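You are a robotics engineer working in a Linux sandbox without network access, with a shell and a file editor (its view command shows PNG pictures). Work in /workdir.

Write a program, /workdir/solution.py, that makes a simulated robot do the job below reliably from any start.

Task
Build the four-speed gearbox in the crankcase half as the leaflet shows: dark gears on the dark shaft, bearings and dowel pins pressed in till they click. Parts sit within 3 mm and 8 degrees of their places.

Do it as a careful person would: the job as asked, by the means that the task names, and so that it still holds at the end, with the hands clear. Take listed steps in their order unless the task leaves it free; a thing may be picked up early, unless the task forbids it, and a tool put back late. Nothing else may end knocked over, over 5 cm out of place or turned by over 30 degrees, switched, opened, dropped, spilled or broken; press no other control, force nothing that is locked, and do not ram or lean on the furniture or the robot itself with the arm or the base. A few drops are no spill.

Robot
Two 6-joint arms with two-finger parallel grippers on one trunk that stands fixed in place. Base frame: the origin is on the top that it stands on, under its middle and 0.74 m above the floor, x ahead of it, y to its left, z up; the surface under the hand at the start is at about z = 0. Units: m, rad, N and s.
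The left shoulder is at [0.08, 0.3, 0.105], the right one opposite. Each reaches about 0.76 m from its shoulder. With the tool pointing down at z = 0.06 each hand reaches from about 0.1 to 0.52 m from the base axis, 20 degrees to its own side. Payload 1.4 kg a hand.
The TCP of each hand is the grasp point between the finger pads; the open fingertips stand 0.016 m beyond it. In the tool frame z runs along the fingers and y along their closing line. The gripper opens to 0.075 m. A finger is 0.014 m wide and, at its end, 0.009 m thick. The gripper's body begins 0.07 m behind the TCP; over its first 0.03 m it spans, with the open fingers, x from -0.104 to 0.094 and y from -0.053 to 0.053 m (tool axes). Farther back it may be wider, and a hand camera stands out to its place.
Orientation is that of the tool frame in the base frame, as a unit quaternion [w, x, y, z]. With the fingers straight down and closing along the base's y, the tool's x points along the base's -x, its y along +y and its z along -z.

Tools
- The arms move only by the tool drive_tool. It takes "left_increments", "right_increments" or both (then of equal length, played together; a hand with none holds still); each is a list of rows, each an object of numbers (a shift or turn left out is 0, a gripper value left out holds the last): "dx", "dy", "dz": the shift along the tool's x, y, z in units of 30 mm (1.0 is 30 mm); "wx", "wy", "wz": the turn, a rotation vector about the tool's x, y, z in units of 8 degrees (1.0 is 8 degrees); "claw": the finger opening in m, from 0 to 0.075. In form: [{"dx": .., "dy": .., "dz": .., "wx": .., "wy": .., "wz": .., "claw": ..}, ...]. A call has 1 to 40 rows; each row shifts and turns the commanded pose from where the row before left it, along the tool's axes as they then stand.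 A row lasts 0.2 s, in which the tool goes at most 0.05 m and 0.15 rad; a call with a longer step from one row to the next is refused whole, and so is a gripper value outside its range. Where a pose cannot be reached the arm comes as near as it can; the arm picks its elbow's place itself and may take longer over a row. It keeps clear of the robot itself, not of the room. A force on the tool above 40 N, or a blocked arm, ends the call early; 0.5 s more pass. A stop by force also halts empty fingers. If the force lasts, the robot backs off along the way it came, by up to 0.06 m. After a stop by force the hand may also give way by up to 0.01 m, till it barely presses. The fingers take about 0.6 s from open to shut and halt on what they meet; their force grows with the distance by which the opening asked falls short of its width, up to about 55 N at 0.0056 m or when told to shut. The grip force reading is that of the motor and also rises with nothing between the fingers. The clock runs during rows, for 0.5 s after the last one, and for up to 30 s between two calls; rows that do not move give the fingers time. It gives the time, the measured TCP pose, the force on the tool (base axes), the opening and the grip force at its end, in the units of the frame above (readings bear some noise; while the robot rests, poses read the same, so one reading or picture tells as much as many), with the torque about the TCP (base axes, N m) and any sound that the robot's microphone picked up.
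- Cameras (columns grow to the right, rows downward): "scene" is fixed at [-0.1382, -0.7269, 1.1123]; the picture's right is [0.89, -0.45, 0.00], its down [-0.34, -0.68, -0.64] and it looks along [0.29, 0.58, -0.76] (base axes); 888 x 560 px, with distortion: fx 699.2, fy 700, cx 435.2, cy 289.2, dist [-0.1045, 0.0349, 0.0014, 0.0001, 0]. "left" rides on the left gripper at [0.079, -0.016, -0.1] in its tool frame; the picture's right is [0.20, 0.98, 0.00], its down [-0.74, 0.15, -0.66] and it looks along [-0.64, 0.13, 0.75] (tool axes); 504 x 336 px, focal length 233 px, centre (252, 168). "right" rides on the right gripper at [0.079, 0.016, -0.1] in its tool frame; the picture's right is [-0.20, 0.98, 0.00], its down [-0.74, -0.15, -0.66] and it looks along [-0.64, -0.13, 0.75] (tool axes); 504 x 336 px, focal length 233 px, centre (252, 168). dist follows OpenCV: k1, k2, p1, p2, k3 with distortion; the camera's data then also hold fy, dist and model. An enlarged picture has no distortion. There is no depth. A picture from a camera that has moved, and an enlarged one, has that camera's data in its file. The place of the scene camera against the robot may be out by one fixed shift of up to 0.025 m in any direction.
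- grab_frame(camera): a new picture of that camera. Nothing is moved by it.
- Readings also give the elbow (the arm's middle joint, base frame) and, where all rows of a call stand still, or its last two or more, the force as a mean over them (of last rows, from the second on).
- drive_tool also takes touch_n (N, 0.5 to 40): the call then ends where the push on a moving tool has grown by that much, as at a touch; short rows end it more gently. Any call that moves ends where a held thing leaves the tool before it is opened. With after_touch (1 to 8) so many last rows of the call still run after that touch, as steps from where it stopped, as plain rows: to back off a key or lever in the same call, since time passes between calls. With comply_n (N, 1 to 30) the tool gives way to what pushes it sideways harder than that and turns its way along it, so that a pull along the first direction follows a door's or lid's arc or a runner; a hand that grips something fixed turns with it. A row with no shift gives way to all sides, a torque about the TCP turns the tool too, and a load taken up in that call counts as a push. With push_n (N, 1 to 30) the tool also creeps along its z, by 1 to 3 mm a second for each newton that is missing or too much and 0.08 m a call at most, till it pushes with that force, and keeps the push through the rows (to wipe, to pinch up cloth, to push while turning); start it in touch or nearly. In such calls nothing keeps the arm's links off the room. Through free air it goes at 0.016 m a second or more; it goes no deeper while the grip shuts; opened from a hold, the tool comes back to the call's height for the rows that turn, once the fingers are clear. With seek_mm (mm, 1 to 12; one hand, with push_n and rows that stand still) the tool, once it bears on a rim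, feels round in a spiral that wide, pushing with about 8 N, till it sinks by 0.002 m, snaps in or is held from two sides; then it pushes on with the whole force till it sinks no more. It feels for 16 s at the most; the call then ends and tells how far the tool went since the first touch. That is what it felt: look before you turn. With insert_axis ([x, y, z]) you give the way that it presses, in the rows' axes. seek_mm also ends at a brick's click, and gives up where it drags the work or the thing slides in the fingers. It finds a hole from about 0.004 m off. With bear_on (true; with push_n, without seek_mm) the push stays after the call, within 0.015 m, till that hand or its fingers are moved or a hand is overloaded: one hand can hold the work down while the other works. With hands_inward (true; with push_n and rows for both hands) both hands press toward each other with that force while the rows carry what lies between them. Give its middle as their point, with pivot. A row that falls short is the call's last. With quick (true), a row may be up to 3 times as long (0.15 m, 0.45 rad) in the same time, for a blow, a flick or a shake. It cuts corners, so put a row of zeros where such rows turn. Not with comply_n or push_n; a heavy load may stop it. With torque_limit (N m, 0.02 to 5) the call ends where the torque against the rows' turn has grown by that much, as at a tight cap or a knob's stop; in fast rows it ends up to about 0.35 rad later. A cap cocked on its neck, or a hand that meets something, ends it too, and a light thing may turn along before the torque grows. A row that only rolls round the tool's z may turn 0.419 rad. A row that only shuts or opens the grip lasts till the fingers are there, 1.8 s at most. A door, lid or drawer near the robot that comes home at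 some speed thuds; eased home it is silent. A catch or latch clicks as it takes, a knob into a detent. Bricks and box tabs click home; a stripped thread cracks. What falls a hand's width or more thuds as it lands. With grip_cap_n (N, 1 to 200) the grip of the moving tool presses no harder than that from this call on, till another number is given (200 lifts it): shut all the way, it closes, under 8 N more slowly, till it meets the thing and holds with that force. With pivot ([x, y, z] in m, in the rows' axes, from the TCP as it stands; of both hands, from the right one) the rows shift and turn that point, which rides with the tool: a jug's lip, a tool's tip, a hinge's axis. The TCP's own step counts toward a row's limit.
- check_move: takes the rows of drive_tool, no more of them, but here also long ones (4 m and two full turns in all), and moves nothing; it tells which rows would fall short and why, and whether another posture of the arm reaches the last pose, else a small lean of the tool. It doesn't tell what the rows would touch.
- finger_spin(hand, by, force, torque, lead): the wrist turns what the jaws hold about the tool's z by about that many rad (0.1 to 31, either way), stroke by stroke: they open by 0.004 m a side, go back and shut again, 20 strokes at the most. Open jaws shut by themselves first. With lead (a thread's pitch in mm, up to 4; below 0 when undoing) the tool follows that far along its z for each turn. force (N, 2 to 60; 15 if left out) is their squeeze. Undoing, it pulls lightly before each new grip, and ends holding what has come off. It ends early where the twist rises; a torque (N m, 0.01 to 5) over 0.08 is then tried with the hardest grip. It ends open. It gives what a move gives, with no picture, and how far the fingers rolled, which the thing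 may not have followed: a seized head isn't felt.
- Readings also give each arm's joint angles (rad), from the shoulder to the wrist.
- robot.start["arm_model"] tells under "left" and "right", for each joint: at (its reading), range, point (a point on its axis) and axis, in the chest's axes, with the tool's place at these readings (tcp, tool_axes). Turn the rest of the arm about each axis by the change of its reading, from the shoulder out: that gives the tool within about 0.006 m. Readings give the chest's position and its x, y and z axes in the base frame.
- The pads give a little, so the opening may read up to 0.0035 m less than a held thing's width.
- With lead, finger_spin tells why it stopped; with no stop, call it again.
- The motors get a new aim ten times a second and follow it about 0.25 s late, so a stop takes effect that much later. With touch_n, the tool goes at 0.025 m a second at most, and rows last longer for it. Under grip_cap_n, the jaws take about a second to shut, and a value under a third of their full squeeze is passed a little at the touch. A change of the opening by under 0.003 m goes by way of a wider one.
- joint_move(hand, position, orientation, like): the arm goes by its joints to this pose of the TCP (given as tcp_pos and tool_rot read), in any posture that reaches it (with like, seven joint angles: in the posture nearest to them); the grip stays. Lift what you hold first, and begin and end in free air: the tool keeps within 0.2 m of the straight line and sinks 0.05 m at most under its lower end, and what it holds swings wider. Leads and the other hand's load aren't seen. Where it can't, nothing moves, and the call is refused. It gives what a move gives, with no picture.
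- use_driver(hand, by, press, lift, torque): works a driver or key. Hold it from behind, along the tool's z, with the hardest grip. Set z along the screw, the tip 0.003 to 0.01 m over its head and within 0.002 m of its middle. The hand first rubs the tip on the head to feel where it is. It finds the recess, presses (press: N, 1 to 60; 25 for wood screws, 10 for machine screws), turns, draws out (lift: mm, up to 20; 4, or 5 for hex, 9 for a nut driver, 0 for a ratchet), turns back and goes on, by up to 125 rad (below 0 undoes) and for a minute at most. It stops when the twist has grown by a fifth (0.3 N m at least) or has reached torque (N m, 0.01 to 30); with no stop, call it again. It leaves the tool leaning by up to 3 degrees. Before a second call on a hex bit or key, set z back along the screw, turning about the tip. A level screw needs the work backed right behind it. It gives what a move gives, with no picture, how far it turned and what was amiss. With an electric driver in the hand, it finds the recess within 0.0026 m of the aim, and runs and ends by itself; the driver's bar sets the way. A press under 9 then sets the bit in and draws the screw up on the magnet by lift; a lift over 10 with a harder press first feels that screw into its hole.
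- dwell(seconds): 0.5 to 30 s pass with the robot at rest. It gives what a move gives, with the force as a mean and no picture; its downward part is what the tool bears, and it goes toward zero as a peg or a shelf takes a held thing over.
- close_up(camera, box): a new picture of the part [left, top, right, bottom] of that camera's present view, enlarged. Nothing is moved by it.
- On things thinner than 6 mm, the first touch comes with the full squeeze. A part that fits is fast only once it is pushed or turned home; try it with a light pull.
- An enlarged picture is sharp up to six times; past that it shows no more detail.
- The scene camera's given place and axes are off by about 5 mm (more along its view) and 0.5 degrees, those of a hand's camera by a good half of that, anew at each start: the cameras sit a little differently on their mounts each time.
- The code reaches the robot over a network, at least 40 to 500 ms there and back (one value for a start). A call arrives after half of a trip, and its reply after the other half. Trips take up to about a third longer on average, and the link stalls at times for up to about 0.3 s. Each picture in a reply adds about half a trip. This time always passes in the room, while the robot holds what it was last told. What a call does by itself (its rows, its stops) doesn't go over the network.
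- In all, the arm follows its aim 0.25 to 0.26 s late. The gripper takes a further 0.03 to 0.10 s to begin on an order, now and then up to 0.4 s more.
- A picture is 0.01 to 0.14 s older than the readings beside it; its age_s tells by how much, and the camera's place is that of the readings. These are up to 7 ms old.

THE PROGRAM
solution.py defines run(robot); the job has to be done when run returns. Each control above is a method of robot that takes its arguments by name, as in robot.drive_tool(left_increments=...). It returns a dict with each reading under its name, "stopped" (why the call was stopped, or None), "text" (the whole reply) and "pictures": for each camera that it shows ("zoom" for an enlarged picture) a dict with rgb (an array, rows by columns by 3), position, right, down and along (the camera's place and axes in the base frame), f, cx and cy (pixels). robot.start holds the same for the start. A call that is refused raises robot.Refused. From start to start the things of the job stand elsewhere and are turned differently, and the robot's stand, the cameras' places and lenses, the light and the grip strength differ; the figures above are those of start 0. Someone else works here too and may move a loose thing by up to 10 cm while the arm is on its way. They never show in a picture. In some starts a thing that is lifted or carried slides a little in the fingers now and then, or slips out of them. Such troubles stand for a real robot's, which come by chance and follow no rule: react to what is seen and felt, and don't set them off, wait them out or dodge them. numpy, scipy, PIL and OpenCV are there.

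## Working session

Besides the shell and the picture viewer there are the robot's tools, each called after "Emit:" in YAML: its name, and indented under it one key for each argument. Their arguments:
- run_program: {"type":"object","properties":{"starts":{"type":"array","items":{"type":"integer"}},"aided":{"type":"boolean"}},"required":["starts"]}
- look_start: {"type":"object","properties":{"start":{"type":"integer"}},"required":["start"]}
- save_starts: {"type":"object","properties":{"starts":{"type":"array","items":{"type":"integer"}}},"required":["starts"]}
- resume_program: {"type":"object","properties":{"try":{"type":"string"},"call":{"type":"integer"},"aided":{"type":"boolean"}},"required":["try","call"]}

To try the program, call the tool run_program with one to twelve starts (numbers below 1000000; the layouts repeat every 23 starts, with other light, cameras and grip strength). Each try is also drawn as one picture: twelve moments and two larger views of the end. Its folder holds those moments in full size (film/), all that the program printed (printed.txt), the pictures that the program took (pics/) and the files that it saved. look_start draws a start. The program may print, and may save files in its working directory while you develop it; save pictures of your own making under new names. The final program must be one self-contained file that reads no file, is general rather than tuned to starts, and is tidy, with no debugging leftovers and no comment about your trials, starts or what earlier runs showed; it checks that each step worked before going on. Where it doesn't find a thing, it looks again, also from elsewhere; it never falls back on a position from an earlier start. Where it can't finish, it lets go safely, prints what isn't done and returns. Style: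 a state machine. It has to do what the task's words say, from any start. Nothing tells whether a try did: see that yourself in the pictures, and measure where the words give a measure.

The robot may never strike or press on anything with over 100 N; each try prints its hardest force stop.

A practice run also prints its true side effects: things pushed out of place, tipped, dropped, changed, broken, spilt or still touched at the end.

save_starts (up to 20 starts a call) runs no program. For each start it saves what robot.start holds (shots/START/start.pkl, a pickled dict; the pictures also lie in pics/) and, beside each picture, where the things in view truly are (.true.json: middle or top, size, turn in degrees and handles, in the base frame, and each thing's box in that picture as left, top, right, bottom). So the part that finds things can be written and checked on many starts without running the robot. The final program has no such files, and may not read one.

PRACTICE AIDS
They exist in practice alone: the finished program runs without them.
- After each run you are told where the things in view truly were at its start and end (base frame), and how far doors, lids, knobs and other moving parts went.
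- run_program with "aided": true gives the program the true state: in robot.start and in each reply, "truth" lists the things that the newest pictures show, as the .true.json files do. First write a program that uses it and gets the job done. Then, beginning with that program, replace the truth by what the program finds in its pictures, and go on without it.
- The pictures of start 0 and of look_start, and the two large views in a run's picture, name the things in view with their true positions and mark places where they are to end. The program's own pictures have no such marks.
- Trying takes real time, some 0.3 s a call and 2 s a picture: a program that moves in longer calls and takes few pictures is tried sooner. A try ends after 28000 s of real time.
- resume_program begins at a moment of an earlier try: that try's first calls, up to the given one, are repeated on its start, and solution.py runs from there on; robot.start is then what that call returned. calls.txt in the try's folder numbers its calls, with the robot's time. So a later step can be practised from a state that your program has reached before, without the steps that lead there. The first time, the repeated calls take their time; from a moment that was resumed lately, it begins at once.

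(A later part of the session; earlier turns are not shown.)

```bash
cd /workdir; sed -n 1,300p src/j_job.py
```

```text
# ---------------------------------------------------------------- the job

class State(Enum):
    SURVEY = auto()
    SEARCH = auto()
    CHOOSE = auto()
    APPROACH = auto()
    GRASP = auto()
    CARRY = auto()
    ALIGN = auto()
    ENTER = auto()
    INSERT = auto()
    RELEASE = auto()
    PRESS = auto()
    CHECK = auto()
    SET_DOWN = auto()
    INSPECT = auto()
    STRAIGHTEN = auto()
    RESEAT = auto()
    RECOVER = auto()
    RETIRE = auto()
    DONE = auto()


class Job:
    """The state machine: each state is a method that returns the next state."""
    SWINGS = [-1.7, -0.6, 0.4]
    TAPS = [radius * MM * np.array([np.cos(2.4 * tap), np.sin(2.4 * tap), 0])
            for tap, radius in enumerate([0, 0, 1.2, 1.4, 1.6, 1.8, 2.0, 2.3, 2.6, 2.9, 3.2, 3.5])]
    PATIENCE = 14

    def __init__(self, robot):
        self.robot, self.bench = robot, Bench()
        self.hands = self.bench.arms = [Hand(robot, name, self.bench) for name in ("left", "right")]
        self.lookout = Lookout(robot, self.bench)
        self.steps, self.placed, self.refuted, self.loosened, self.faults = leaflet_steps(), [], [], [], []
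        self.hand = self.plan = self.goal = self.unseen = self.askew = self.broken_off = None
        self.tries = self.taps = self.setbacks = self.presses = 0
        self.lost, self.short, self.sure = {}, 0.0, False

    def run(self):
        state = State.SURVEY
        while state is not State.DONE:
            try:
                state = getattr(self, state.name.lower())()
            except (Interrupted, self.robot.Refused):
                self.tries += 1
                self.broken_off = self.broken_off if state is State.RECOVER else state
                state = State.RECOVER if self.tries < 2 * self.PATIENCE else State.DONE
        for fault in [f"{step.kind} ({step.hole}) is not in place" for step in self.steps] + self.faults:
            print(f"Not done: {fault}.")

    @property
    def step(self):
        return self.steps[0]

    # ---- the two arms

    def park(self, inward=-0.6):
        """Folds both arms up high, swung inward by an angle."""
        joints = np.array([inward, -0.3, 1.1, 1.5, np.pi / 2, 0])
        for hand in sorted(self.hands, key=lambda hand: hand is not self.hand):
            if np.abs(hand.joints - joints).max() > 0.1:
                self.hand = hand
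                hand.travel(joints)
        self.hand = None

    def use(self, hand):
        """Makes this the working hand; on its first use it takes its bearings from the case."""
        if hand is not self.hand:
            if self.hand is not None:
                self.park()
            self.hand = hand
        if hand.calibration.learnt_at is None:
            hand.overlook(apply(self.bench.case, CASE.middle))
            hand.find_fingers()
            hand.sight_case(0.05)
            hand.sight_case()

    # ---- finding things

    def wanted(self):
        return [step.kind for step in self.steps]

    def missing(self, strict=False):
        """The kinds of which too few are known; strictly, a lost part counts only where it is seen convincingly."""
        found = [part.name for part in self.bench.loose if convincing(part) or not (strict and part.name in self.lost)]
        return [name for name in KINDS if found.count(name) < self.wanted().count(name)]

    def doubted(self, find):
        """Whether closer looks have twice refuted such a find."""
        return sum(find.name == part.name and np.linalg.norm(find.place - part.place) < 0.01 for part in self.refuted) > 1

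    def take_stock(self, finds):
        """Adds finds to the loose parts, keeping as many of each kind as are still wanted."""
        bench, finds = self.bench, [find for find in finds if not self.doubted(find)]
        if all(name in self.missing() for name in IN_HOLDER):
            pair = paired([find for find in finds if find.in_holder])
            finds = [find for find in finds if not find.in_holder] + pair
            if pair:
                along = about(2, heading(pair[1].place - pair[0].place))
                bench.holder = pose(pair[0].place) @ along @ pose([0.082, -0.012, 0])
        finds = [find for find in finds if not any(
            part.in_holder and np.linalg.norm(find.place - part.place) < 0.02 for part in bench.loose)]
        parts = distinct(bench.loose + finds)
        bench.loose = [part for name in KINDS
                       for part in [part for part in parts if part.name == name][:self.wanted().count(name)]]

    def from_hand(self, middle, turn=0.0):
        """Takes the nearer hand over a place; gives that hand and the place."""
        self.use(min(self.hands, key=lambda hand: np.linalg.norm(middle - hand.foot[:3, 3]) - 0.12 * (hand is self.hand)))
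        try:
            self.hand.overlook(middle, turn)
        except Interrupted:
            self.hand.anchor()
        return self.hand, [middle]

    def rounds(self):
        """Ever wider rounds of looks, each a camera and the places that it looks at: where the part was lost and into
        the case, from the scene camera, and from the hands at whatever has not been seen yet."""
        case, clue = apply(self.bench.case, CASE.middle) * [1, 1, 0], self.lost.get(self.step.kind)
        places = grid((0.06, case[1] - 0.45), (0.62, case[1] + 0.42))[::5, ::5].reshape(-1, 3)
        self.unseen = places = places[self.bench.room(places) > 5 * MM]
        clues = [] if clue is None else [clue, case] if np.linalg.norm(clue - case) < 0.25 else [clue]
        for middle, turn in product(clues, (0, 0.9, -0.9)):
            yield self.from_hand(middle, turn)
        for inward in self.SWINGS:
            self.park(inward)
            yield self.lookout, self.lookout.tiles()
        for turn in (0, 0.6):
            middle = case
            while len(self.unseen) > 2:
                gains = (np.linalg.norm(self.unseen - self.unseen[:, None], axis=-1) < 0.11).sum(1)
                middle = self.unseen[np.argmax(gains / (0.5 + np.linalg.norm(self.unseen - middle, axis=1)))]
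                self.unseen = self.unseen[np.linalg.norm(self.unseen - middle, axis=1) > 0.05]
                yield self.from_hand(middle, turn)
            self.unseen = places

    def survey(self):
        """Finds the case and the card, with the arms swung out of the scene camera's way."""
        for inward in self.SWINGS:
            self.park(inward)
            if self.lookout.find_case() and (self.lookout.find_card() or inward == self.SWINGS[-1]):
                return State.SEARCH
        return State.RETIRE if self.bench.card is None else State.SEARCH

    def scan(self, camera, middle):
        """The missing parts that a camera shows round a place."""
        def look(points):
            view = camera.look(points)
            view.blockers += self.bench.fixed_blockers()
            return view
        view, unseen = look(box(pose(middle), camera.SPAN, 0.04)), self.unseen
        self.unseen = unseen[~(view.sees(unseen) & view.sees(unseen + 0.02 * UP) & (np.abs(unseen - middle).max(1) < 0.17))]
        return detect(look, view, grid(middle - 0.18, middle + 0.18), self.bench, self.missing(strict=True),
                      set(self.wanted()), set(self.lost))

    def search(self):
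        """Looks for the parts that are not yet known: at first for all of them, later for those that are needed next."""
        first = self.unseen is None
        if not first:
            self.lost.setdefault(self.step.kind, None)
        for number, (camera, middles) in enumerate(self.rounds()):
            self.take_stock([find for middle in middles for find in self.scan(camera, middle)])
            missing = self.missing(strict=number < 5)
            if not missing or not (first or self.step.kind in missing):
                break
        return State.CHOOSE if first or self.candidates() else State.RETIRE

    def refute(self, part, place):
        """Forgets a part that is not as it seemed to be."""
        self.bench.loose = [other for other in self.bench.loose
                            if other is not part and not (part.in_holder and other.in_holder)]
        self.refuted.append(Part(part.name, pose(place)))
        self.lost[part.name] = place

    def candidates(self):
        return [part for part in self.bench.loose if part.name == self.step.kind]

    # ---- fetching a part

    def choose(self):
        """Picks the part, the hand and the hold for the next step."""
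        if not self.steps:
            return State.INSPECT
        self.tries += 1
        if self.tries > self.PATIENCE:
            return State.RETIRE
        if not self.candidates():
            return State.SEARCH
        self.plan = plan_step(self.bench, self.step, self.candidates(), self.hand)
        if self.plan.cost > HOPELESS:
            if not self.unbar():
                self.refute(self.plan.part, self.plan.part.place)
            return State.CHOOSE
        self.use(self.plan.hand)
        return State.APPROACH

    def unbar(self):
        """Forgets which tool poses have failed; tells whether there were any."""
        barred = any(hand.barred for hand in self.hands)
        for hand in self.hands:
            hand.barred = []
        return barred

    def approach(self):
        """Goes above the part and makes sure that it is there and of the right kind."""
        hand, part = self.hand, self.plan.part
        hand.anchor()
        hand.travel(hand.joints_for(raised(self.plan.pick, pick_rise(part))), pick_opening(part.kind))
        place = part.place
        view = hand.sight_loose(part, first=True)
        others = [] if view is None else [examine(view, rival) for rival in rivals(part, set(self.wanted()))]
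        others = [other for other in others if other.evidence > 1.1 * part.evidence]
        if view is None or others:
            self.refute(part, place)
            self.take_stock(others)
            return State.SEARCH if part.name in self.missing() else State.CHOOSE
        if np.linalg.norm(part.place - place) > 0.015:
            return State.CHOOSE
        if not hand.reaches(self.plan.pick):
            raise Interrupted("the robot would be in its own way")
        return State.GRASP

    def grasp(self):
        """Brings the fingers round the part, grips it and lifts it."""
        hand, plan, part = self.hand, self.plan, self.plan.part
        tips, rise = TIP * UP, pick_rise(part) - 0.014
        hand.line(raised(plan.pick, rise))
        hand.centre(tips, apply(raised(plan.pick, rise), tips), 0, (1.5 * MM, 4 * MM))
        hand.line(raised(plan.pick, 4 * MM), stride=0.007)
        if hand.sight_loose(part, first=False) is None:
            raise Unseen("the part between the fingers")
        hand.centre(tips, apply(plan.pick, tips), 0, (1 * MM, 0.8 * MM))
        hand.grip(0)
        if not -4.5 * MM < hand.opening - part.kind.width < (4.5 if part.shape.teeth else 1.5) * MM:
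            raise Interrupted("the grip is not the part's width")
        self.bench.loose.remove(part)
        self.goal, self.taps, self.setbacks = None, 0, 0
        hand.take(part)
        hand.rise(LOOK_RISE)
        hand.sight_held()
        return State.CARRY if plan.stop is None else State.SET_DOWN

    def set_down(self):
        """Puts the held part on a free place on the bench, to be gripped anew."""
        hand, part = self.hand, self.hand.part
        options = []
        for stop in [self.plan.stop or part, *stops_for(self.bench, part)]:
            rating = rate_loose(hand, stop, hand.hold[None], part, 0.1)
            costs = rating.cost[0] + 30 * (rating.short[0] > drop_allowed(stop)) + 5 * (stop is not self.plan.stop)
            options += zip(costs, rating.frames, rating.short[0])
        _, self.goal, short = min(options, key=lambda option: option[0])
        hand.travel(hand.joints_for(self.tool_at(short + LOOK_RISE)))
        with suppress(Unseen):
            hand.sight_held()
        hand.line(self.tool_at(short + 4 * MM), stride=6 * MM)
        hand.line(self.tool_at(short - 3 * MM), stride=2 * MM, free=False)
        part.frame = Part(part.name, self.goal).resting(hand.part_with().frame)
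        self.bench.loose.append(part)
        hand.let_go(pick_rise(part))
        return State.CHOOSE

    # ---- building it in

    def tool_at(self, height, centre=None):
        """The tool frame that has the held part this high above its goal, and over another centre if one is given."""
        frame = raised(self.goal, height)
        if centre is not None:
            frame[:2, 3] = centre[:2]
        return frame @ inverse(self.hand.hold)

    def height(self):
        """How far the held part's foot is above its goal."""
        return (self.hand.tool @ self.hand.carried - self.goal)[2, 3]

    def shaft(self, hole):
        return next(part for part in self.bench.built if part.name == hole + " shaft")

    def mouth(self):
        """The middle of the hole's rim or of the shaft's end."""
        if self.step.threaded:
            shaft = self.shaft(self.step.hole)
            return apply(shaft.frame, shaft.shape.height * UP)
        return apply(self.goal, self.step.depth * UP)

    def lookout_frame(self):
        """Where the hand stops above the mouth: aside, so as to see a shaft's end or to keep off tall neighbours."""
        hand, frame = self.hand, self.tool_at(self.step.depth + LOOK_RISE)
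        if self.step.threaded:
            away = unit((self.mouth() - (frame @ hand.mount)[:3, 3]) * [1, 1, 0])
            shifts = np.outer([1, 0.5, 0], away * (hand.part.shape.radius - 8 * MM))
        else:
            shifts = np.vstack([np.zeros(3), circle(0.01, 0, np.inf)[0]])
        frames = np.array([pose(shift) @ frame for shift in shifts])
        clear = np.minimum(clearance(self.bench, frames, hand.balls()), 8 * MM if self.step.threaded else 0.02)
        return frames[np.argmax(clear + np.minimum(joint_room(hand.joints_for(frames)), 0.02))]

    def carry(self):
        """Takes the part above its place, and measures the case, the hold and the shaft anew."""
```

```bash
cd /workdir; sed -n 300,561p src/j_job.py
```

```text
        """Takes the part above its place, and measures the case, the hold and the shaft anew."""
        hand, step, hold = self.hand, self.step, self.hand.hold
        rating = rate_step(hand, step, hold[None], 1.5 * MM)
        turning = 0 if self.goal is None else np.linalg.norm(rating.frames - self.goal, axis=(1, 2))
        spin = np.argmin(rating.cost[0] + 2 * turning)
        if rating.cost[0, spin] > HOPELESS:
            return State.SET_DOWN
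        self.goal, self.short = rating.frames[spin], rating.short[0, spin]
        hand.travel(hand.joints_for(self.lookout_frame()))
        if not hand.sight_case():
            raise Unseen("the case")
        view = hand.sight_held(box(pose(self.mouth()), 0.012, -0.02))
        if np.linalg.norm(twist_between(hold, hand.hold) * np.repeat([1, 0.04], 3)) > 3 * MM and self.tries < self.PATIENCE:
            self.tries += 1
            return State.CARRY
        if step.threaded:
            measure_lean(view, self.shaft(step.hole), self.shaft(step.hole).frame)
        if np.linalg.norm((apply(hand.tool, hand.hold[:3, 3]) - self.mouth())[:2]) > 5 * MM:
            hand.line(self.tool_at(step.depth + LOOK_RISE - 5 * MM, self.mouth()))
        hand.line(self.tool_at(step.depth + HOVER, self.mouth()), stride=6 * MM)
        return State.ALIGN

    def align(self):
        """Brings the held part over the mouth; after a miss it aims a little to one side."""
        hand, target = self.hand, self.mouth() + self.TAPS[self.taps]
        hand.centre(hand.hold[:3, 3], target, HOVER, (1.5 * MM, 2.5 * MM))
        for look in range(3):
            if not hand.sight_case():
                raise Unseen("the case")
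            if look == 0 and self.taps:
                hand.sight_held()
            before = hand.tool
            hand.centre(hand.hold[:3, 3], target, HOVER, (0.6 * MM, 2.5 * MM))
            if np.linalg.norm(twist_between(before, hand.tool)[:3]) < 2 * MM:
                break
        return State.ENTER

    def enter(self):
        """Lowers the part gently and feels whether it goes in."""
        hand, step, foot, mouth = self.hand, self.step, self.hand.hold[:3, 3], self.mouth()
        entered = step.depth - np.clip(0.6 * (step.depth - self.short + MARGIN), 1.7 * MM, 2.5 * MM)
        hand.clicked = False
        for depth in (7 * MM, 10 * MM, 13 * MM):
            hand.lower(foot, mouth[2] - depth)
            if self.height() < entered:
                return State.INSERT
            if hand.force[2] > 4:
                break
        hand.lower(foot, mouth[2] + HOVER)
        self.taps += 1
        if self.taps == len(self.TAPS):
            raise Interrupted("the part does not enter")
        if self.taps % 3 and not step.threaded:
            return State.ALIGN
        hand.rise(LOOK_RISE - HOVER)
        return State.CARRY

    def insert(self):
        """Takes the part down as far as the hand can follow it."""
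        hand, step = self.hand, self.step
        if step.threaded:
            hand.line(self.tool_at(step.depth - 0.016, self.mouth()), stride=4 * MM, free=False)
        if not step.pressed:
            hand.line(self.tool_at(self.short - 2 * MM * (self.short < MM)), stride=5 * MM, free=False)
        elif self.short < 2 * MM:
            hand.press()
        if not step.threaded and not step.pressed and self.height() > self.short + 3 * MM:
            hand.bear(10)
            hand.ease()
            if self.height() > self.short + 3 * MM:
                raise Interrupted("the shaft sticks")
        return State.RELEASE

    def count_as_built(self, part, sure):
        """Notes a part as in its place; sure tells that it was felt to go in and, if it is a pressed one, heard."""
        part.frame = pose(self.goal[:3, 3], upright(part.frame)[:3, :3])
        self.bench.built.append(part)
        self.sure, self.presses = sure, 0

    def release(self):
        hand, step, below = self.hand, self.step, max(self.step.depth - self.height(), 0)
        self.count_as_built(hand.part_with(), hand.clicked or not step.pressed)
        hand.let_go(below + pick_rise(self.bench.built[-1]) - 8 * MM)
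        return State.CHECK if self.sure else State.PRESS

    def fingers_on(self, part, seat, holds, opening, rise, penalties):
        """Takes the hand that is best for it above a part in the case; gives the tool frame for that part's seat."""
        sights = apply(self.bench.case, CASE.rim[0][::20])
        ratings = [rate(hand, seat, holds, opening, rise, sights, 3 * MM, part) for hand in self.hands]
        costs = np.array([rating.cost + penalties + 3 * (hand is not self.hand) for hand, rating in zip(self.hands, ratings)])
        which, hold, spin = np.unravel_index(np.argmin(costs), costs.shape)
        if not np.isfinite(costs.min()):
            raise Interrupted("there is no room for the hand")
        hand, frame = self.hands[which], ratings[which].frames[spin] @ inverse(holds[hold])
        self.use(hand)
        hand.travel(hand.joints_for(raised(frame, rise)), opening)
        if not hand.sight_case():
            hand.barred.append(frame)
            raise Unseen("the case")
        return frame

    def push_home(self, step, part, rise):
        """Presses on a part, which may sit up to rise above its home, with the fingertips."""
        opening, tips = 0.021 if step.threaded else 0.0 if part.kind.tall else 0.012, TIP * UP
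        frame = self.fingers_on(part, self.bench.case @ step.spot, pressing_holds(part.kind), opening, rise + 0.012,
                                (TILTS[:, None] / (12 * DEG)) ** 2)
        hand = self.hand
        hand.clicked = False
        try:
            hand.line(raised(frame, rise), free=False)
            hand.centre(tips, apply(frame, tips), rise, (1 * MM, 2.5 * MM), free=False)
            if step.threaded:
                hand.line(frame, stride=5 * MM, free=False)
            else:
                hand.lower(tips, apply(frame, tips)[2])
            hand.press()
        finally:
            self.sure = self.sure or hand.clicked
        hand.rise(rise + 5 * MM)

    def press(self):
        """Presses the part home."""
        part = self.bench.built[-1]
        self.presses += 1
        self.push_home(self.step, part, self.step.depth)
        self.hand.rise(0.02)
        self.hand.travel(self.hand.joints, pick_opening(part.kind))
        return State.CHECK

    def check(self):
        """Looks whether the part is home, if need be from other sides too."""
        hand, step, part = self.hand, self.step, self.bench.built[-1]
        clicked, seen = step.pressed and self.sure, None
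        for turn in (None, 0.6, -0.6):
            if turn is not None:
                hand.overlook(part.place, turn)
            seen = hand.sight_built(part, step.depth) if hand.sight_case() else None
            if seen is not None or clicked:
                break
        if seen is None and not clicked and (part.kind.tall or not self.sure):
            self.lost[part.name] = self.bench.built.pop().place
            return State.SEARCH
        high = seen is not None and (seen - part.frame)[2, 3] > 3 * MM
        if not clicked and (high or step.pressed):
            if self.presses < 3:
                return State.PRESS
            if high:
                return State.RETIRE
            self.faults.append(f"{step.kind} ({step.hole}) sits in place but was not heard to click")
        self.placed.append((self.steps.pop(0), part))
        self.tries, self.presses = 0, 0
        self.unbar()
        return State.CHOOSE

    # ---- finishing

    def inspect(self):
        """Looks whether the two stacks, the kick shaft and the drum still stand in their places, and straight."""
        self.use(self.hand or self.hands[0])
        hand, offsets = self.hand, []
        unseen = [(step, part) for step, part in self.placed if part.name in ("bronze bush", "kick shaft", "shift drum")]
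        for turn in np.roll([0.5, -0.5, 0], self.presses + self.tries):
            if unseen:
                hand.overlook(apply(self.bench.case, CASE.middle), turn)
            for step, part in list(unseen) if unseen and hand.sight_case() else []:
                seen, seat = hand.sight_built(part, 0), self.bench.case @ step.spot
                if seen is not None:
                    unseen.remove((step, part))
                    offsets.append(((apply(seen, part.shape.middle) - seat[:3, 3]) * [1, 1, 0], part, seat))
        if not offsets:
            raise Unseen("the gearbox")
        for step, part in unseen:
            if part.kind.tall:
                return self.redo(step, part)
        self.askew = max(offsets, key=lambda entry: np.linalg.norm(entry[0]))
        if np.linalg.norm(self.askew[0]) > (1.6 if self.presses < 3 else 2.6) * MM:
            if self.presses < 6:
                return State.STRAIGHTEN
            self.faults.append(f"{self.askew[1].name} stands askew")
        if not any(hand.popped for hand in self.hands) or self.presses >= 6:
            return State.RETIRE
        self.loosened = [(step, part) for step, part in self.placed if part.kind.tall]
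        return State.RESEAT

    def redo(self, step, part):
        """Takes up a step again whose part has left its place."""
        self.placed.remove((step, part))
        self.bench.built.remove(part)
        self.steps.append(step)
        self.lost[part.name] = part.place
        return State.SEARCH

    def reseat(self):
        """After something was heard to pop out of its seat, presses the shafts and the pins home once more."""
        for hand in self.hands:
            hand.popped = False
        while self.loosened:
            self.push_home(*self.loosened.pop(0), 6 * MM)
        self.presses += 1
        return State.INSPECT

    def straighten(self):
        """Grips a leaning part across its lean, brings it upright and lets go."""
        (offset, part, seat), tips = self.askew, TIP * UP
        self.presses += 1
        across = np.cos(heading(seat[:2, 0]) + SPINS - heading(offset)) ** 2
        frame = self.fingers_on(part, seat, holds_of(part), pick_opening(part.kind), pick_rise(part),
                                6 * across + ((TILTS[:, None] - 8 * DEG) / (18 * DEG)) ** 2)
        hand = self.hand
        hand.line(raised(frame, pick_rise(part) - 0.014))
        hand.centre(tips, apply(frame, tips), pick_rise(part) - 0.014, (1.5 * MM, 4 * MM))
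        hand.line(raised(frame, 2 * MM), stride=0.007)
        hand.sight_case()
        hand.centre(tips, apply(frame, tips), 2 * MM, (0.6 * MM, 1.5 * MM))
        hand.grip(0)
        hand.centre(tips, apply(frame, tips), 2 * MM, (0.6 * MM, 5 * MM), tries=2, free=False)
        hand.grip(pick_opening(part.kind))
        hand.rise(pick_rise(part))
        return State.INSPECT

    def recover(self):
        """Frees the hand after a move was broken off, and goes on from what it still holds."""
        hand, state = self.hand, self.broken_off
        if hand is None:
            return State.SURVEY if self.bench.card is None else State.CHOOSE
        with suppress(Interrupted):
            hand.send([{}])
        slipped = hand.part is not None and not hand.holding
        if slipped:
            part = hand.part_with()
            if self.goal is not None and self.plan.stop is None and np.linalg.norm((part.frame - self.goal)[:2, 3]) < 8 * MM:
                self.count_as_built(part, False)
            else:
                self.lost[part.name] = part.place
        elif state in (State.APPROACH, State.GRASP) and hand.part is None:
            hand.barred.append(self.plan.pick)
        elif hand.holding and self.goal is not None:
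            hand.barred.append(self.tool_at(0))
        if not hand.holding:
            hand.grip(hand.opening + 2 * RELEASE_PLAY if hand.opening > 4 * MM else 0.024)
        with suppress(Interrupted):
            hand.rise(0.03)
        hand.anchor()
        self.taps = 0
        if hand.holding:
            self.setbacks += 1
            return State.CARRY if self.plan.stop is None and self.setbacks < 3 else State.SET_DOWN
        if state is State.RETIRE or self.tries > self.PATIENCE:
            return State.RETIRE
        if self.bench.card is None:
            return State.SURVEY
        if len(self.bench.built) > len(self.placed):
            return State.CHECK
        return State.SEARCH if slipped else State.RESEAT if self.loosened else State.CHOOSE

    def retire(self):
        self.park()
        return State.DONE


def run(robot):
    Job(robot).run()
```

```bash
cd /workdir; cat src/f_planner.py src/g_choice.py
```

```text
# ---------------------------------------------------------------- room to move

def column(frame, top, radius=0.0, half=(0.0, 0.0), slope=0.0):
    """An obstacle that rises from the bench: a rounded box in plan, whose top may slope along its x."""
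    return [*frame[:2, 3], heading(frame[:2, 0]), *half, radius, top, slope]


def gaps(columns, balls):
    """How far each ball (x, y, z, radius) is beside and above each column."""
    x, y, yaw, half_u, half_v, radius, top, slope = columns.T.astype(np.float32)
    balls = balls.astype(np.float32)[..., None]
    dx, dy = balls[..., 0, :] - x, balls[..., 1, :] - y
    u, v = dx * np.cos(yaw) + dy * np.sin(yaw), dy * np.cos(yaw) - dx * np.sin(yaw)
    beside = np.hypot(np.maximum(np.abs(u) - half_u, 0), np.maximum(np.abs(v) - half_v, 0)) - radius
    above = balls[..., 2, :] - top - slope * np.clip(u, -half_u, half_u)
    return beside - balls[..., 3, :], above - balls[..., 3, :]


def clearances(columns, beside, above):
    """The distance from each column to the nearest ball."""
    above = above / np.hypot(1, columns[:, 7]).astype(np.float32)
    return np.where(above > 0, np.hypot(np.maximum(beside, 0), above), np.maximum(beside, above)).min(-2)


def hand_balls(side, opening):
    """Balls that cover the fingers, the gripper's body and its camera, in the tool frame."""
    half, balls = opening / 2 / MM, []
    for z in (TIP / MM, 9, 2, -5, -12, -20, -28, -36, -45, -53):
        back, thick = (np.interp(z, [-61, TIP / MM], ends) for ends in ([-104, TIP_BACK / MM], [25, 7]))
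        balls += [(x, sign * (half + y), z, 0) for x in np.linspace(back, 5, int((5 - back) / 11) + 2)
                  for y in (0, thick) for sign in (-1, 1)]
    wide = max(49, half + 21)
    balls += [(x, y, -66, 5) for x in np.linspace(-99, 5, 11) for y in np.linspace(-wide, wide, 11)]
    balls += [(x, y, -85, 10) for x in (-94, -47, 0) for y in (-43, 0, 43)]
    balls += [(-44, 0, z, 32) for z in (-110, -140)] + [(-44, 0, -175, 45), (79, -16 * side, -111, 17)]
    balls += [(x, -x * side / 5, -117, 6) for x in (0, 15, 30, 45, 58)]
    return np.array(balls) * MM


def self_room(side, joints, balls):
    """How much nearer to the bases and to its own upper arm the robot would let a hand come in these postures."""
    upper, _, _, tool = links(side, joints)
    points = apply(tool, balls[:, :3])
    bases = np.maximum(np.abs(np.abs(points) - shoulder(1) * [1, 1, 0]) - [0.031, 0.088, 0.053], 0)
    beside = apply(inverse(upper), points)
    beside[..., 2] -= np.clip(beside[..., 2], 0, UPPER_ARM)
    return (np.minimum(np.linalg.norm(bases, axis=-1) - 0.01, np.linalg.norm(beside, axis=-1) - 0.044) - balls[:, 3]).min(-1)


def part_balls(shape, frame):
    balls = []
    for radius, low, high in shape.drums:
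        if high - low > 3 * radius:
            balls += [(0, 0, z, radius) for z in np.linspace(low + radius, high - radius, 6)]
        else:
            balls += [(*point, 0) for z in (low, high) for point in circle(radius, z, np.inf)[0]]
    return moved_balls(frame, np.array(balls))


def moved_balls(frames, balls):
    centres = apply(frames, balls[:, :3])
    return np.concatenate([centres, np.broadcast_to(balls[:, 3:], centres[..., :1].shape)], -1)


class Bench:
    """What is known to be on the bench."""

    def __init__(self):
        self.case = self.card = self.holder = None
        self.arms, self.loose, self.built = [], [], []

    @property
    def charted(self):
        """Whether it is known where all the long parts are."""
        known = [part.name for part in self.loose + self.built + [arm.part for arm in self.arms if arm.part]]
        return all(name in known for name, kind in KINDS.items() if kind.shape.height > 0.03)

    def columns(self, *without):
        """All obstacles, the bench itself first and then the robot's trunk and bases."""
        columns = [column(np.eye(4), 0, 5.0), column(np.eye(4), 1.0, 0.055)]
        for arm in self.arms:
            columns += [column(arm.foot, 0.2, 0.04), column(arm.foot, 0.004, 0.01, (0.014, 0.08))]
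        if self.case is None:
            return np.array(columns)
        x, y, half_x, half_y, top = np.array(Case.BOARD) * MM
        columns.append(column(self.case @ pose([x, y, 0]), top, 2 * MM, (half_x - 2 * MM, half_y - 2 * MM)))
        columns.append(column(self.case @ pose([0.012, 0.007, 0]), Case.FLOOR * MM, 0.02, (0.04, 0.064)))
        for start, end in zip(CASE.outline * MM, np.roll(CASE.outline, 1, 0) * MM):
            wall = self.case @ pose([*(start + end) / 2, 0]) @ about(2, heading(end - start))
            columns.append(column(wall, Case.RIM * MM, 3 * MM, (np.linalg.norm(end - start) / 2, 0)))
        for hole, (_, _, top, _, radius) in Case.HOLES.items():
            columns.append(column(self.case @ CASE.spot(hole, 0), top * MM, radius * MM))
        columns.append(column(self.card @ pose(CARD.middle), CARD.middle[2] + 0.01, 5 * MM,
                              (Card.DEPTH / 2 * MM, Card.WIDTH / 2 * MM), (Card.HIGH - Card.LOW) / Card.DEPTH))
        columns.append(column(self.card @ pose([Card.DEPTH * MM + 0.22, 0, 0]), 2.0, 0.2, (0, 2.0)))
        if self.holder is not None:
            columns.append(column(self.holder, 0.015, 2 * MM, (0.11, 0.045)))
        for part in self.loose + self.built:
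            if part not in without:
                for radius, low, high in part.shape.drums:
                    ends = apply(part.frame, [low * UP, high * UP])
                    run = ends[1] - ends[0]
                    columns.append(column(pose(ends.mean(0)) @ about(2, heading(run)),
                                          ends[:, 2].max() + radius * np.sin(lean(part.frame)), radius,
                                          (np.hypot(*run[:2]) / 2, 0)))
        return np.array(columns)

    def room(self, places, without=None):
        """How far each of these places is from the nearest obstacle."""
        return gaps(self.columns(without)[1:], np.c_[places, np.zeros(len(places))])[0].min(1)

    def support(self, places, radius):
        """The height of what a thing of this radius would come to rest on at each of these places."""
        beside, above = gaps(self.columns(), np.c_[places * [1, 1, 0], np.full(len(places), radius)])
        return np.where(beside < 0, -above - radius, 0).max(1)

    def gaps_round(self, part):
        """The low obstacles, and how far a part's outline and its core are beside and above them."""
        balls = np.vstack([part_balls(part.shape, part.frame), [*apply(part.frame, part.shape.middle), 8 * MM]])
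        columns = self.columns(*(other for other in self.loose if other.name == part.name))
        columns = columns[columns[:, 6] < 0.19]
        return columns, *gaps(columns, balls)

    def bears(self, part):
        """Whether a part could rest where it seems to be: neither inside of something nor in the air."""
        if part.in_holder:
            return self.holder is None or np.linalg.norm(part.place - self.holder[:3, 3]) < 0.1
        return abs(clearances(*self.gaps_round(part)).min()) < 8 * MM

    def props(self, part):
        return not part.in_holder and bool(self.gaps_round(part)[1][:, 1:].min() < MM)

    def fixed_blockers(self):
        return [(CASE, self.case), (CARD, self.card)] + [(part.shape, part.frame) for part in self.built]

    def blockers(self, without=None):
        return [(CASE, self.case)] + [(part.shape, part.frame) for part in self.loose + self.built if part is not without]


def near(columns, points, distance):
    beside, _ = gaps(columns, np.c_[points, np.zeros(len(points))])
    return columns[beside.min(0) < distance]


def clearance(bench, frames, balls, without=None):
    """For each of these tool frames, the distance from the balls to the nearest obstacle."""
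    columns = near(bench.columns(without), frames[:, :3, 3], 0.17)
    return np.array([clearances(columns, *gaps(columns, moved_balls(frame, balls))).min() for frame in frames])


# ---------------------------------------------------------------- ways through the air

def aloft(arm, frame, height, radius=1.0, pivot=np.zeros(3)):
    """The joints that bring a point of a tool frame up to a height and in to a radius. The tool is pitched outward as
    needed; near the base it swings about the wrist."""
    point = apply(frame, pivot)
    outward = (point - shoulder(arm.side)) * [1, 1, 0]
    place = point - unit(outward) * max(np.linalg.norm(outward) - radius, 0) + max(height - point[2], 0) * UP
    facing = about(2, heading(outward))
    frames = pose(place) @ facing @ about(1, -np.arange(0, 80, 2) * DEG) @ facing.T @ pose(-point) @ frame
    wrists = (apply(frames, -TOOL) - shoulder(arm.side)) @ unit(outward)
    frames[:, :3, 3] += np.outer(np.maximum(min(wrists[0], 0.2) - wrists, 0), unit(outward))
    joints = arm.joints_for(frames)
    return joints[np.argmax(np.minimum(joint_room(joints), 0.04))]


def ascent(arm, frame, height, pivot):
    """Postures that take a point of a tool frame straight up to a height."""
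    start = apply(frame, pivot)[2]
    return [aloft(arm, frame, level, pivot=pivot) for level in np.linspace(start, max(height, start), 6)[1:]]


def paced(arm, stations, strides):
    """Postures along a path, one for each row; each station has a longest stride, toward which the pace eases."""
    frames = links(arm.side, stations)[-1]
    shifts = np.linalg.norm(np.diff(frames[:, :3, 3], axis=0), axis=1)
    turns = np.linalg.norm(np.diff(frames[:, :3, :3], axis=0), axis=(1, 2)) / np.sqrt(2)
    ways = np.r_[0, np.cumsum(np.maximum(shifts, 0.31 * turns) + 1e-9)]
    fine = np.linspace(0, ways[-1], 200)
    paces = np.minimum((strides + 0.7 * np.abs(fine[:, None] - ways)).min(1), 0.036)
    rows = np.cumsum(fine[1] / paces)
    stops = np.interp(np.linspace(0, rows[-1], int(rows[-1]) + 2)[1:], rows, fine)
    return np.stack([np.interp(stops, ways, angles) for angles in stations.T], 1)


def high_way(arm, ends, goal, pivot, height, radius):
    """Postures that take a point of the tool up to a height, across within a radius and down again."""
    up, down = (ascent(arm, frame, height, pivot) for frame in ends)
    corners = [up[-1], *(aloft(arm, frame, height, radius, pivot) for frame in ends), down[-1]]
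    across = [np.linspace(start, end, count, endpoint=False)[1:]
              for start, end, count in zip(corners, corners[1:], (5, 20, 5))]
    return np.vstack([arm.joints, *up, across[0], corners[1], across[1], corners[2], across[2], *down[::-1], goal])


def skimming(bench, frames, balls, pivot):
    """How high a point of the tool must be along these frames: rising in good time, and only once."""
    levels = apply(frames, pivot)[:, 2]
    beside, above = gaps(near(bench.columns(), frames[:, :3, 3], 0.17), moved_balls(frames, balls))
    heights = levels + np.where(beside < 0.035, 0.03 - above, -1).max((1, 2))
    heights[[0, -1]] = np.maximum(heights, levels)[[0, -1]]
    return np.minimum(np.maximum.accumulate(heights), np.maximum.accumulate(heights[::-1])[::-1])


def low_ways(arm, bench, ends, goal, balls, pivot, ceiling):
    """Chains of postures that carry a part low over the bench, straight or in a bow, the lowest first."""
    straight = arm.calibration.tool(np.linspace(arm.joints, goal, 28))
    aside = np.cross(UP, ends[1, :3, 3] - ends[0, :3, 3])
    options = []
    for bow in (0, 0.15, -0.15, 0.3, -0.3):
        frames = straight.copy()
        frames[:, :3, 3] += np.outer(np.sin(np.linspace(0, np.pi, len(frames))), bow * aside)
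        heights = skimming(bench, frames, balls, pivot)
        options.append((heights.mean() + 0.05 * abs(bow), frames, np.minimum(heights, ceiling)))
    for _, frames, heights in sorted(options, key=lambda option: option[0])[:3]:
        frames = raised(frames, heights - apply(frames, pivot)[:, 2])
        across = np.array([aloft(arm, frame, 0, pivot=pivot) for frame in frames])
        if joint_room(across).min() > 0.02:
            up, down = (ascent(arm, frame, height, pivot) for frame, height in zip(ends, heights[[0, -1]]))
            steps = [np.linspace(start, end, 3)[1:] for start, end in zip(across, across[1:])]
            yield np.vstack([arm.joints, *up, *steps, *down[::-1], goal])


def ways(arm, bench, ends, goal, balls, pivot, low):
    """Ever higher ways between two tool frames; the high ones pass above all loose things, known or not."""
    points = apply(ends, pivot)
    hang = (points[:, 2] - apply(ends, balls[:, :3])[..., 2].min(1)).max()
    if np.linalg.norm((points[1] - points[0])[:2]) < 0.05:
        yield high_way(arm, ends, goal, pivot, points[:, 2].max(), 1.0)
    if low:
        yield from low_ways(arm, bench, ends, goal, balls, pivot, 0.16 + hang)
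    for height in (0.135, 0.165, 0.2):
        for radius in (1.0, 0.33):
            yield high_way(arm, ends, goal, pivot, height + hang, radius)


def route(arm, bench, goal, balls, pivot, low):
    """The path to a goal posture along the first way that is clear, or else along the clearest."""
    ends = np.array([arm.tool, arm.calibration.tool(goal)])
    best, best_slack = None, -np.inf
    for stations in ways(arm, bench, ends, goal, balls, pivot, low):
        if np.isnan(stations).any():
            continue
        frames = arm.calibration.tool(stations)
        clear = np.minimum(clearance(bench, frames, balls), self_room(arm.side, stations, balls) + 0.02)
        distances = np.linalg.norm(frames[:, None, :3, 3] - ends[:, :3, 3], axis=-1)
        slack = (clear - np.minimum((clear[[0, -1]] - 3 * MM + 0.15 * distances).min(1), 0.025)).min()
        slack = min(slack, 0.3 * (joint_room(stations[1:]).min() + 0.01))
        if slack > best_slack:
            strides = np.maximum(0.6 * clear, 8 * MM)
            strides[[0, -1]] = 8 * MM
            best, best_slack = paced(arm, stations, strides), slack
        if slack >= 0:
            break
    if best is None:
        raise Interrupted("no way there")
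    return best


def vantage(arm, point, height, turn=0.0):
    """A posture from which the hand camera overlooks the bench round a point, from a side given by turn."""
    outward = (point - shoulder(arm.side)) * [1, 1, 0]
    distance = np.linalg.norm(outward)
    place = shoulder(arm.side) * [1, 1, 0] + unit(outward) * np.clip(distance, 0.28, 0.53)
    inward = about(1, 2.2 * max(0.28 - distance, 0))
    return aloft(arm, pose(place) @ about(2, heading(outward) + turn) @ pose([-0.13, 0, 0]) @ inward @ DOWN, height)
# ---------------------------------------------------------------- choosing how to handle a part

TILTS = np.array([-46, -40, -34, -28, -22, -16, -10, -5, 0, 5, 10, 15, 20, 25, 30, 34, 38, 42, 47, 52, 58]) * DEG
SPINS = np.arange(-180, 180, 12) * DEG
PICK_PLAY, RELEASE_PLAY, MARGIN = 7 * MM, 4 * MM, 2.2 * MM
LOOK_RISE, HOVER = 22 * MM, 5.5 * MM
AWKWARD, HOPELESS = 9.0, 60.0


def fingertips_at(point, tilt):
    """The tool frame that is tilted from straight down and has the lowest edge of its fingertips level with a point."""
    across = (-0.5 + 6 * np.sin(tilt)) * MM
    corner = max((TIP_BACK - across) * np.sin(tilt), (TIP_FRONT - across) * np.sin(tilt))
    return pose(point + corner * UP) @ about(1, -tilt) @ DOWN @ pose([-across, 0, -TIP])


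def holds_of(part):
    """The poses in the tool frame that the part can have when it is gripped as it rests."""
    kind = part.kind
    if part.standing:
        return np.array([inverse(fingertips_at(kind.grip * UP, tilt)) for tilt in TILTS])
    lying = about(1, lean(part.frame)) if part.propped else kind.lying
    point = apply(lying, max(kind.grip + 2 * MM, kind.shape.height / 2) * UP)
    point[2] = point[2] - 4 * MM if part.propped else max(point[2] - 9 * MM, 2.4 * MM)
    return np.array([inverse(pose(point) @ about(2, turn) @ fingertips_at(np.zeros(3), tilt)) @ lying
                     for turn in (0, np.pi) for tilt in TILTS[TILTS > -30 * DEG]])


def pressing_holds(kind):
    """The same for a part whose top the lowest edge of the fingertips touches."""
    edges = np.interp(TILTS, [-4 * DEG, 4 * DEG], [TIP_BACK, TIP_FRONT])
    return np.array([inverse(pose(kind.shape.height * UP) @ about(1, -tilt) @ DOWN @ pose([-edge, 0, -TIP]))
                     for tilt, edge in zip(TILTS, edges)])


def pick_rise(part):
    """How far above its grip the hand stops to look at a part."""
    return (part.shape.height - part.kind.grip if part.standing else 2 * part.shape.radius) + LOOK_RISE


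def pick_opening(kind):
    return min(kind.width + 2 * PICK_PLAY, WIDEST)


@dataclass
class Rating:
    """For each hold and each spin of a part: its frame, the cost, and how far above that frame the hand must stop."""
    frames: np.ndarray
    cost: np.ndarray
    short: np.ndarray


def rate(hand, seat, holds, opening, rise, sights, allowed, without=None):
    """Rates the ways of holding a part at its seat. The hand may stop short of it by what is allowed, must be free to
    rise, and should see the sights."""
    seats = seat @ about(2, SPINS if stands(seat) else np.array([0, np.pi]))
    frames = seats @ inverse(holds)[:, None]
    joints, above_joints = hand.joints_for(frames), hand.joints_for(raised(frames, rise))
    room = np.minimum(joint_room(joints), joint_room(above_joints))
    for barred in hand.barred:
        room[np.linalg.norm((frames - barred)[..., :3, :] * [1, 1, 1, 20], axis=(-1, -2)) < 0.6] = -1
    cost, short = np.full(room.shape, np.inf), np.zeros(room.shape)
    columns, balls = near(hand.bench.columns(without), seat[None, :3, 3], 0.22), hand_balls(hand.side, opening)
    blockers = [(shape, inverse(frame)) for shape, frame in hand.bench.blockers(without)
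                if np.linalg.norm(frame[:2, 3] - seat[:2, 3]) < 0.15]
    for index in zip(*np.nonzero(room > 0.03)):
        beside, above = gaps(columns, moved_balls(frames[index], balls))
        stops = [max(0.0, np.where(beside < margin, MARGIN - above, 0).max()) for margin in (MARGIN, 0.0)]
        spare = self_room(hand.side, np.array([joints[index], above_joints[index]]), balls).min()
        if stops[1] > allowed or spare < -8 * MM:
            continue
        tight = stops[0] > allowed
        short[index] = stops[int(tight)]
        crowding = np.exp(-clearances(columns, beside, above + short[index]) / (6 * MM)).sum()
        camera = raised(frames[index], rise) @ hand.mount
        bearings = apply(inverse(camera), sights)
        hidden = np.any([(np.abs(bearings[:, :2]) > bearings[:, 2:] * [1.0, 0.68]).any(1)] + [
            shape.hides(apply(back, sights), apply(back, camera[:3, 3]), -MM) for shape, back in blockers], 0)
        cramped = 5 * np.exp(-spare / (6 * MM)) + np.exp((joints[index][0] - 1.3) / 0.09)
        twisted = (joints[index][5] / 2.5) ** 2 + (joints[index][4] - np.pi / 2) ** 2
        cost[index] = (3 * crowding + 10 * tight + 3 * short[index] / allowed + 4 * hidden.mean() + cramped + twisted
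                       + 2 * np.exp(-room[index] / 0.06))
    return Rating(seats, cost, short)


def rate_loose(hand, part, holds, without, allowed=1.5 * MM):
    """Rates picking a part from where it rests on the bench, or setting it down there."""
    sights = apply(part.frame, circle(part.shape.drums[0][0], part.shape.height, np.inf)[0])
    allowed += 2.5 * MM * part.propped
    return rate(hand, part.seat, holds, pick_opening(part.kind), pick_rise(part), sights, allowed, without)


def rate_step(hand, step, holds, slack=0.0):
    """Rates putting a part into its place in the case."""
    mouth = apply(CASE.spot(step.hole, step.entry), circle(8 * MM, 0, np.inf)[0])
    sights = apply(hand.bench.case, np.vstack([mouth, CASE.rim[0][::20]]))
    return rate(hand, hand.bench.case @ step.spot, holds, KINDS[step.kind].width + 2 * RELEASE_PLAY,
                step.depth + LOOK_RISE, sights, step.leeway + slack)


@dataclass
class Plan:
    """Which hand takes which part, how the part is spun and held there, and the stop on the bench if it needs one."""
    hand: Arm
    part: Part
    spin: np.ndarray
    hold: np.ndarray
    cost: float
    stop: Part = None

    @property
    def pick(self):
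        return self.part.seat @ self.spin @ inverse(self.hold)


def combine(hand, part, holds, pick, put, final):
    """The cheapest plan that picks and puts with one and the same hold; the final put wants the hand near upright."""
    tilts = np.arctan2(-holds[:, 0, 2], -holds[:, 2, 2])
    awkward = ((tilts - 8 * DEG) / (18 * DEG)) ** 2 + final * (tilts / (30 * DEG)) ** 6
    costs = pick.cost.min(1) + put.cost.min(1) + part.standing * awkward
    best = np.argmin(costs)
    return Plan(hand, part, inverse(part.seat) @ pick.frames[np.argmin(pick.cost[best])], holds[best], costs[best])


def stops_for(bench, part):
    """The part as it could be set down on free places between the arms; a lying one also turned in steps."""
    case = bench.case[:3, 3]
    places = grid((0.18, case[1] - 0.35), (0.44, case[1] + 0.35))[::4, ::4].reshape(-1, 3)
    reach = np.array([np.linalg.norm(places - arm.foot[:3, 3], axis=1) for arm in bench.arms])
    span = part.shape.radius if part.standing else part.shape.height / 2
    costs = reach.max(0) + (reach.min(0) < 0.19) + np.exp((span - bench.room(places, part)) / 0.02)
    stops = []
    for _ in range(3):
        place = places[np.argmin(costs)]
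        costs = np.where(np.linalg.norm(places - place, axis=1) < 0.05, np.inf, costs)
        stops.append(Part(part.name, pose(place), part.evidence))
        if not part.standing:
            stops += [Part(part.name, pose(place) @ turn @ part.kind.lying, part.evidence)
                      for turn in about(2, np.arange(0, 360, 30) * DEG)]
    return stops


def drop_allowed(part):
    """From how high a part may be let go on the bench."""
    return 0.025 if part.standing and not part.kind.tall else 2.5 * MM


def plan_step(bench, step, parts, current):
    """The best way to bring one of these parts to its place, if need be by way of a stop on the bench."""
    puts = {}

    def direct(hand, part, without):
        holds = holds_of(part)
        key = hand, holds.tobytes()
        if key not in puts:
            puts[key] = rate_step(hand, step, holds)
        return combine(hand, part, holds, rate_loose(hand, part, holds, without), puts[key], True)
    plans = [direct(hand, part, part) for hand in bench.arms for part in parts]
    for part in parts if min(plan.cost for plan in plans) > AWKWARD else []:
        holds = holds_of(part)
        picks = {hand: rate_loose(hand, part, holds, part) for hand in bench.arms}
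        for stop in stops_for(bench, part):
            onward = min(direct(hand, stop, part).cost for hand in bench.arms)
            for hand, pick in picks.items():
                plan = combine(hand, part, holds, pick, rate_loose(hand, stop, holds, part, drop_allowed(stop)), False)
                plan.cost, plan.stop = 0.6 * plan.cost + onward + 3, stop
                plans.append(plan)
    return min(plans, key=lambda plan: plan.cost + 0.5 * (plan.hand is not current))
```

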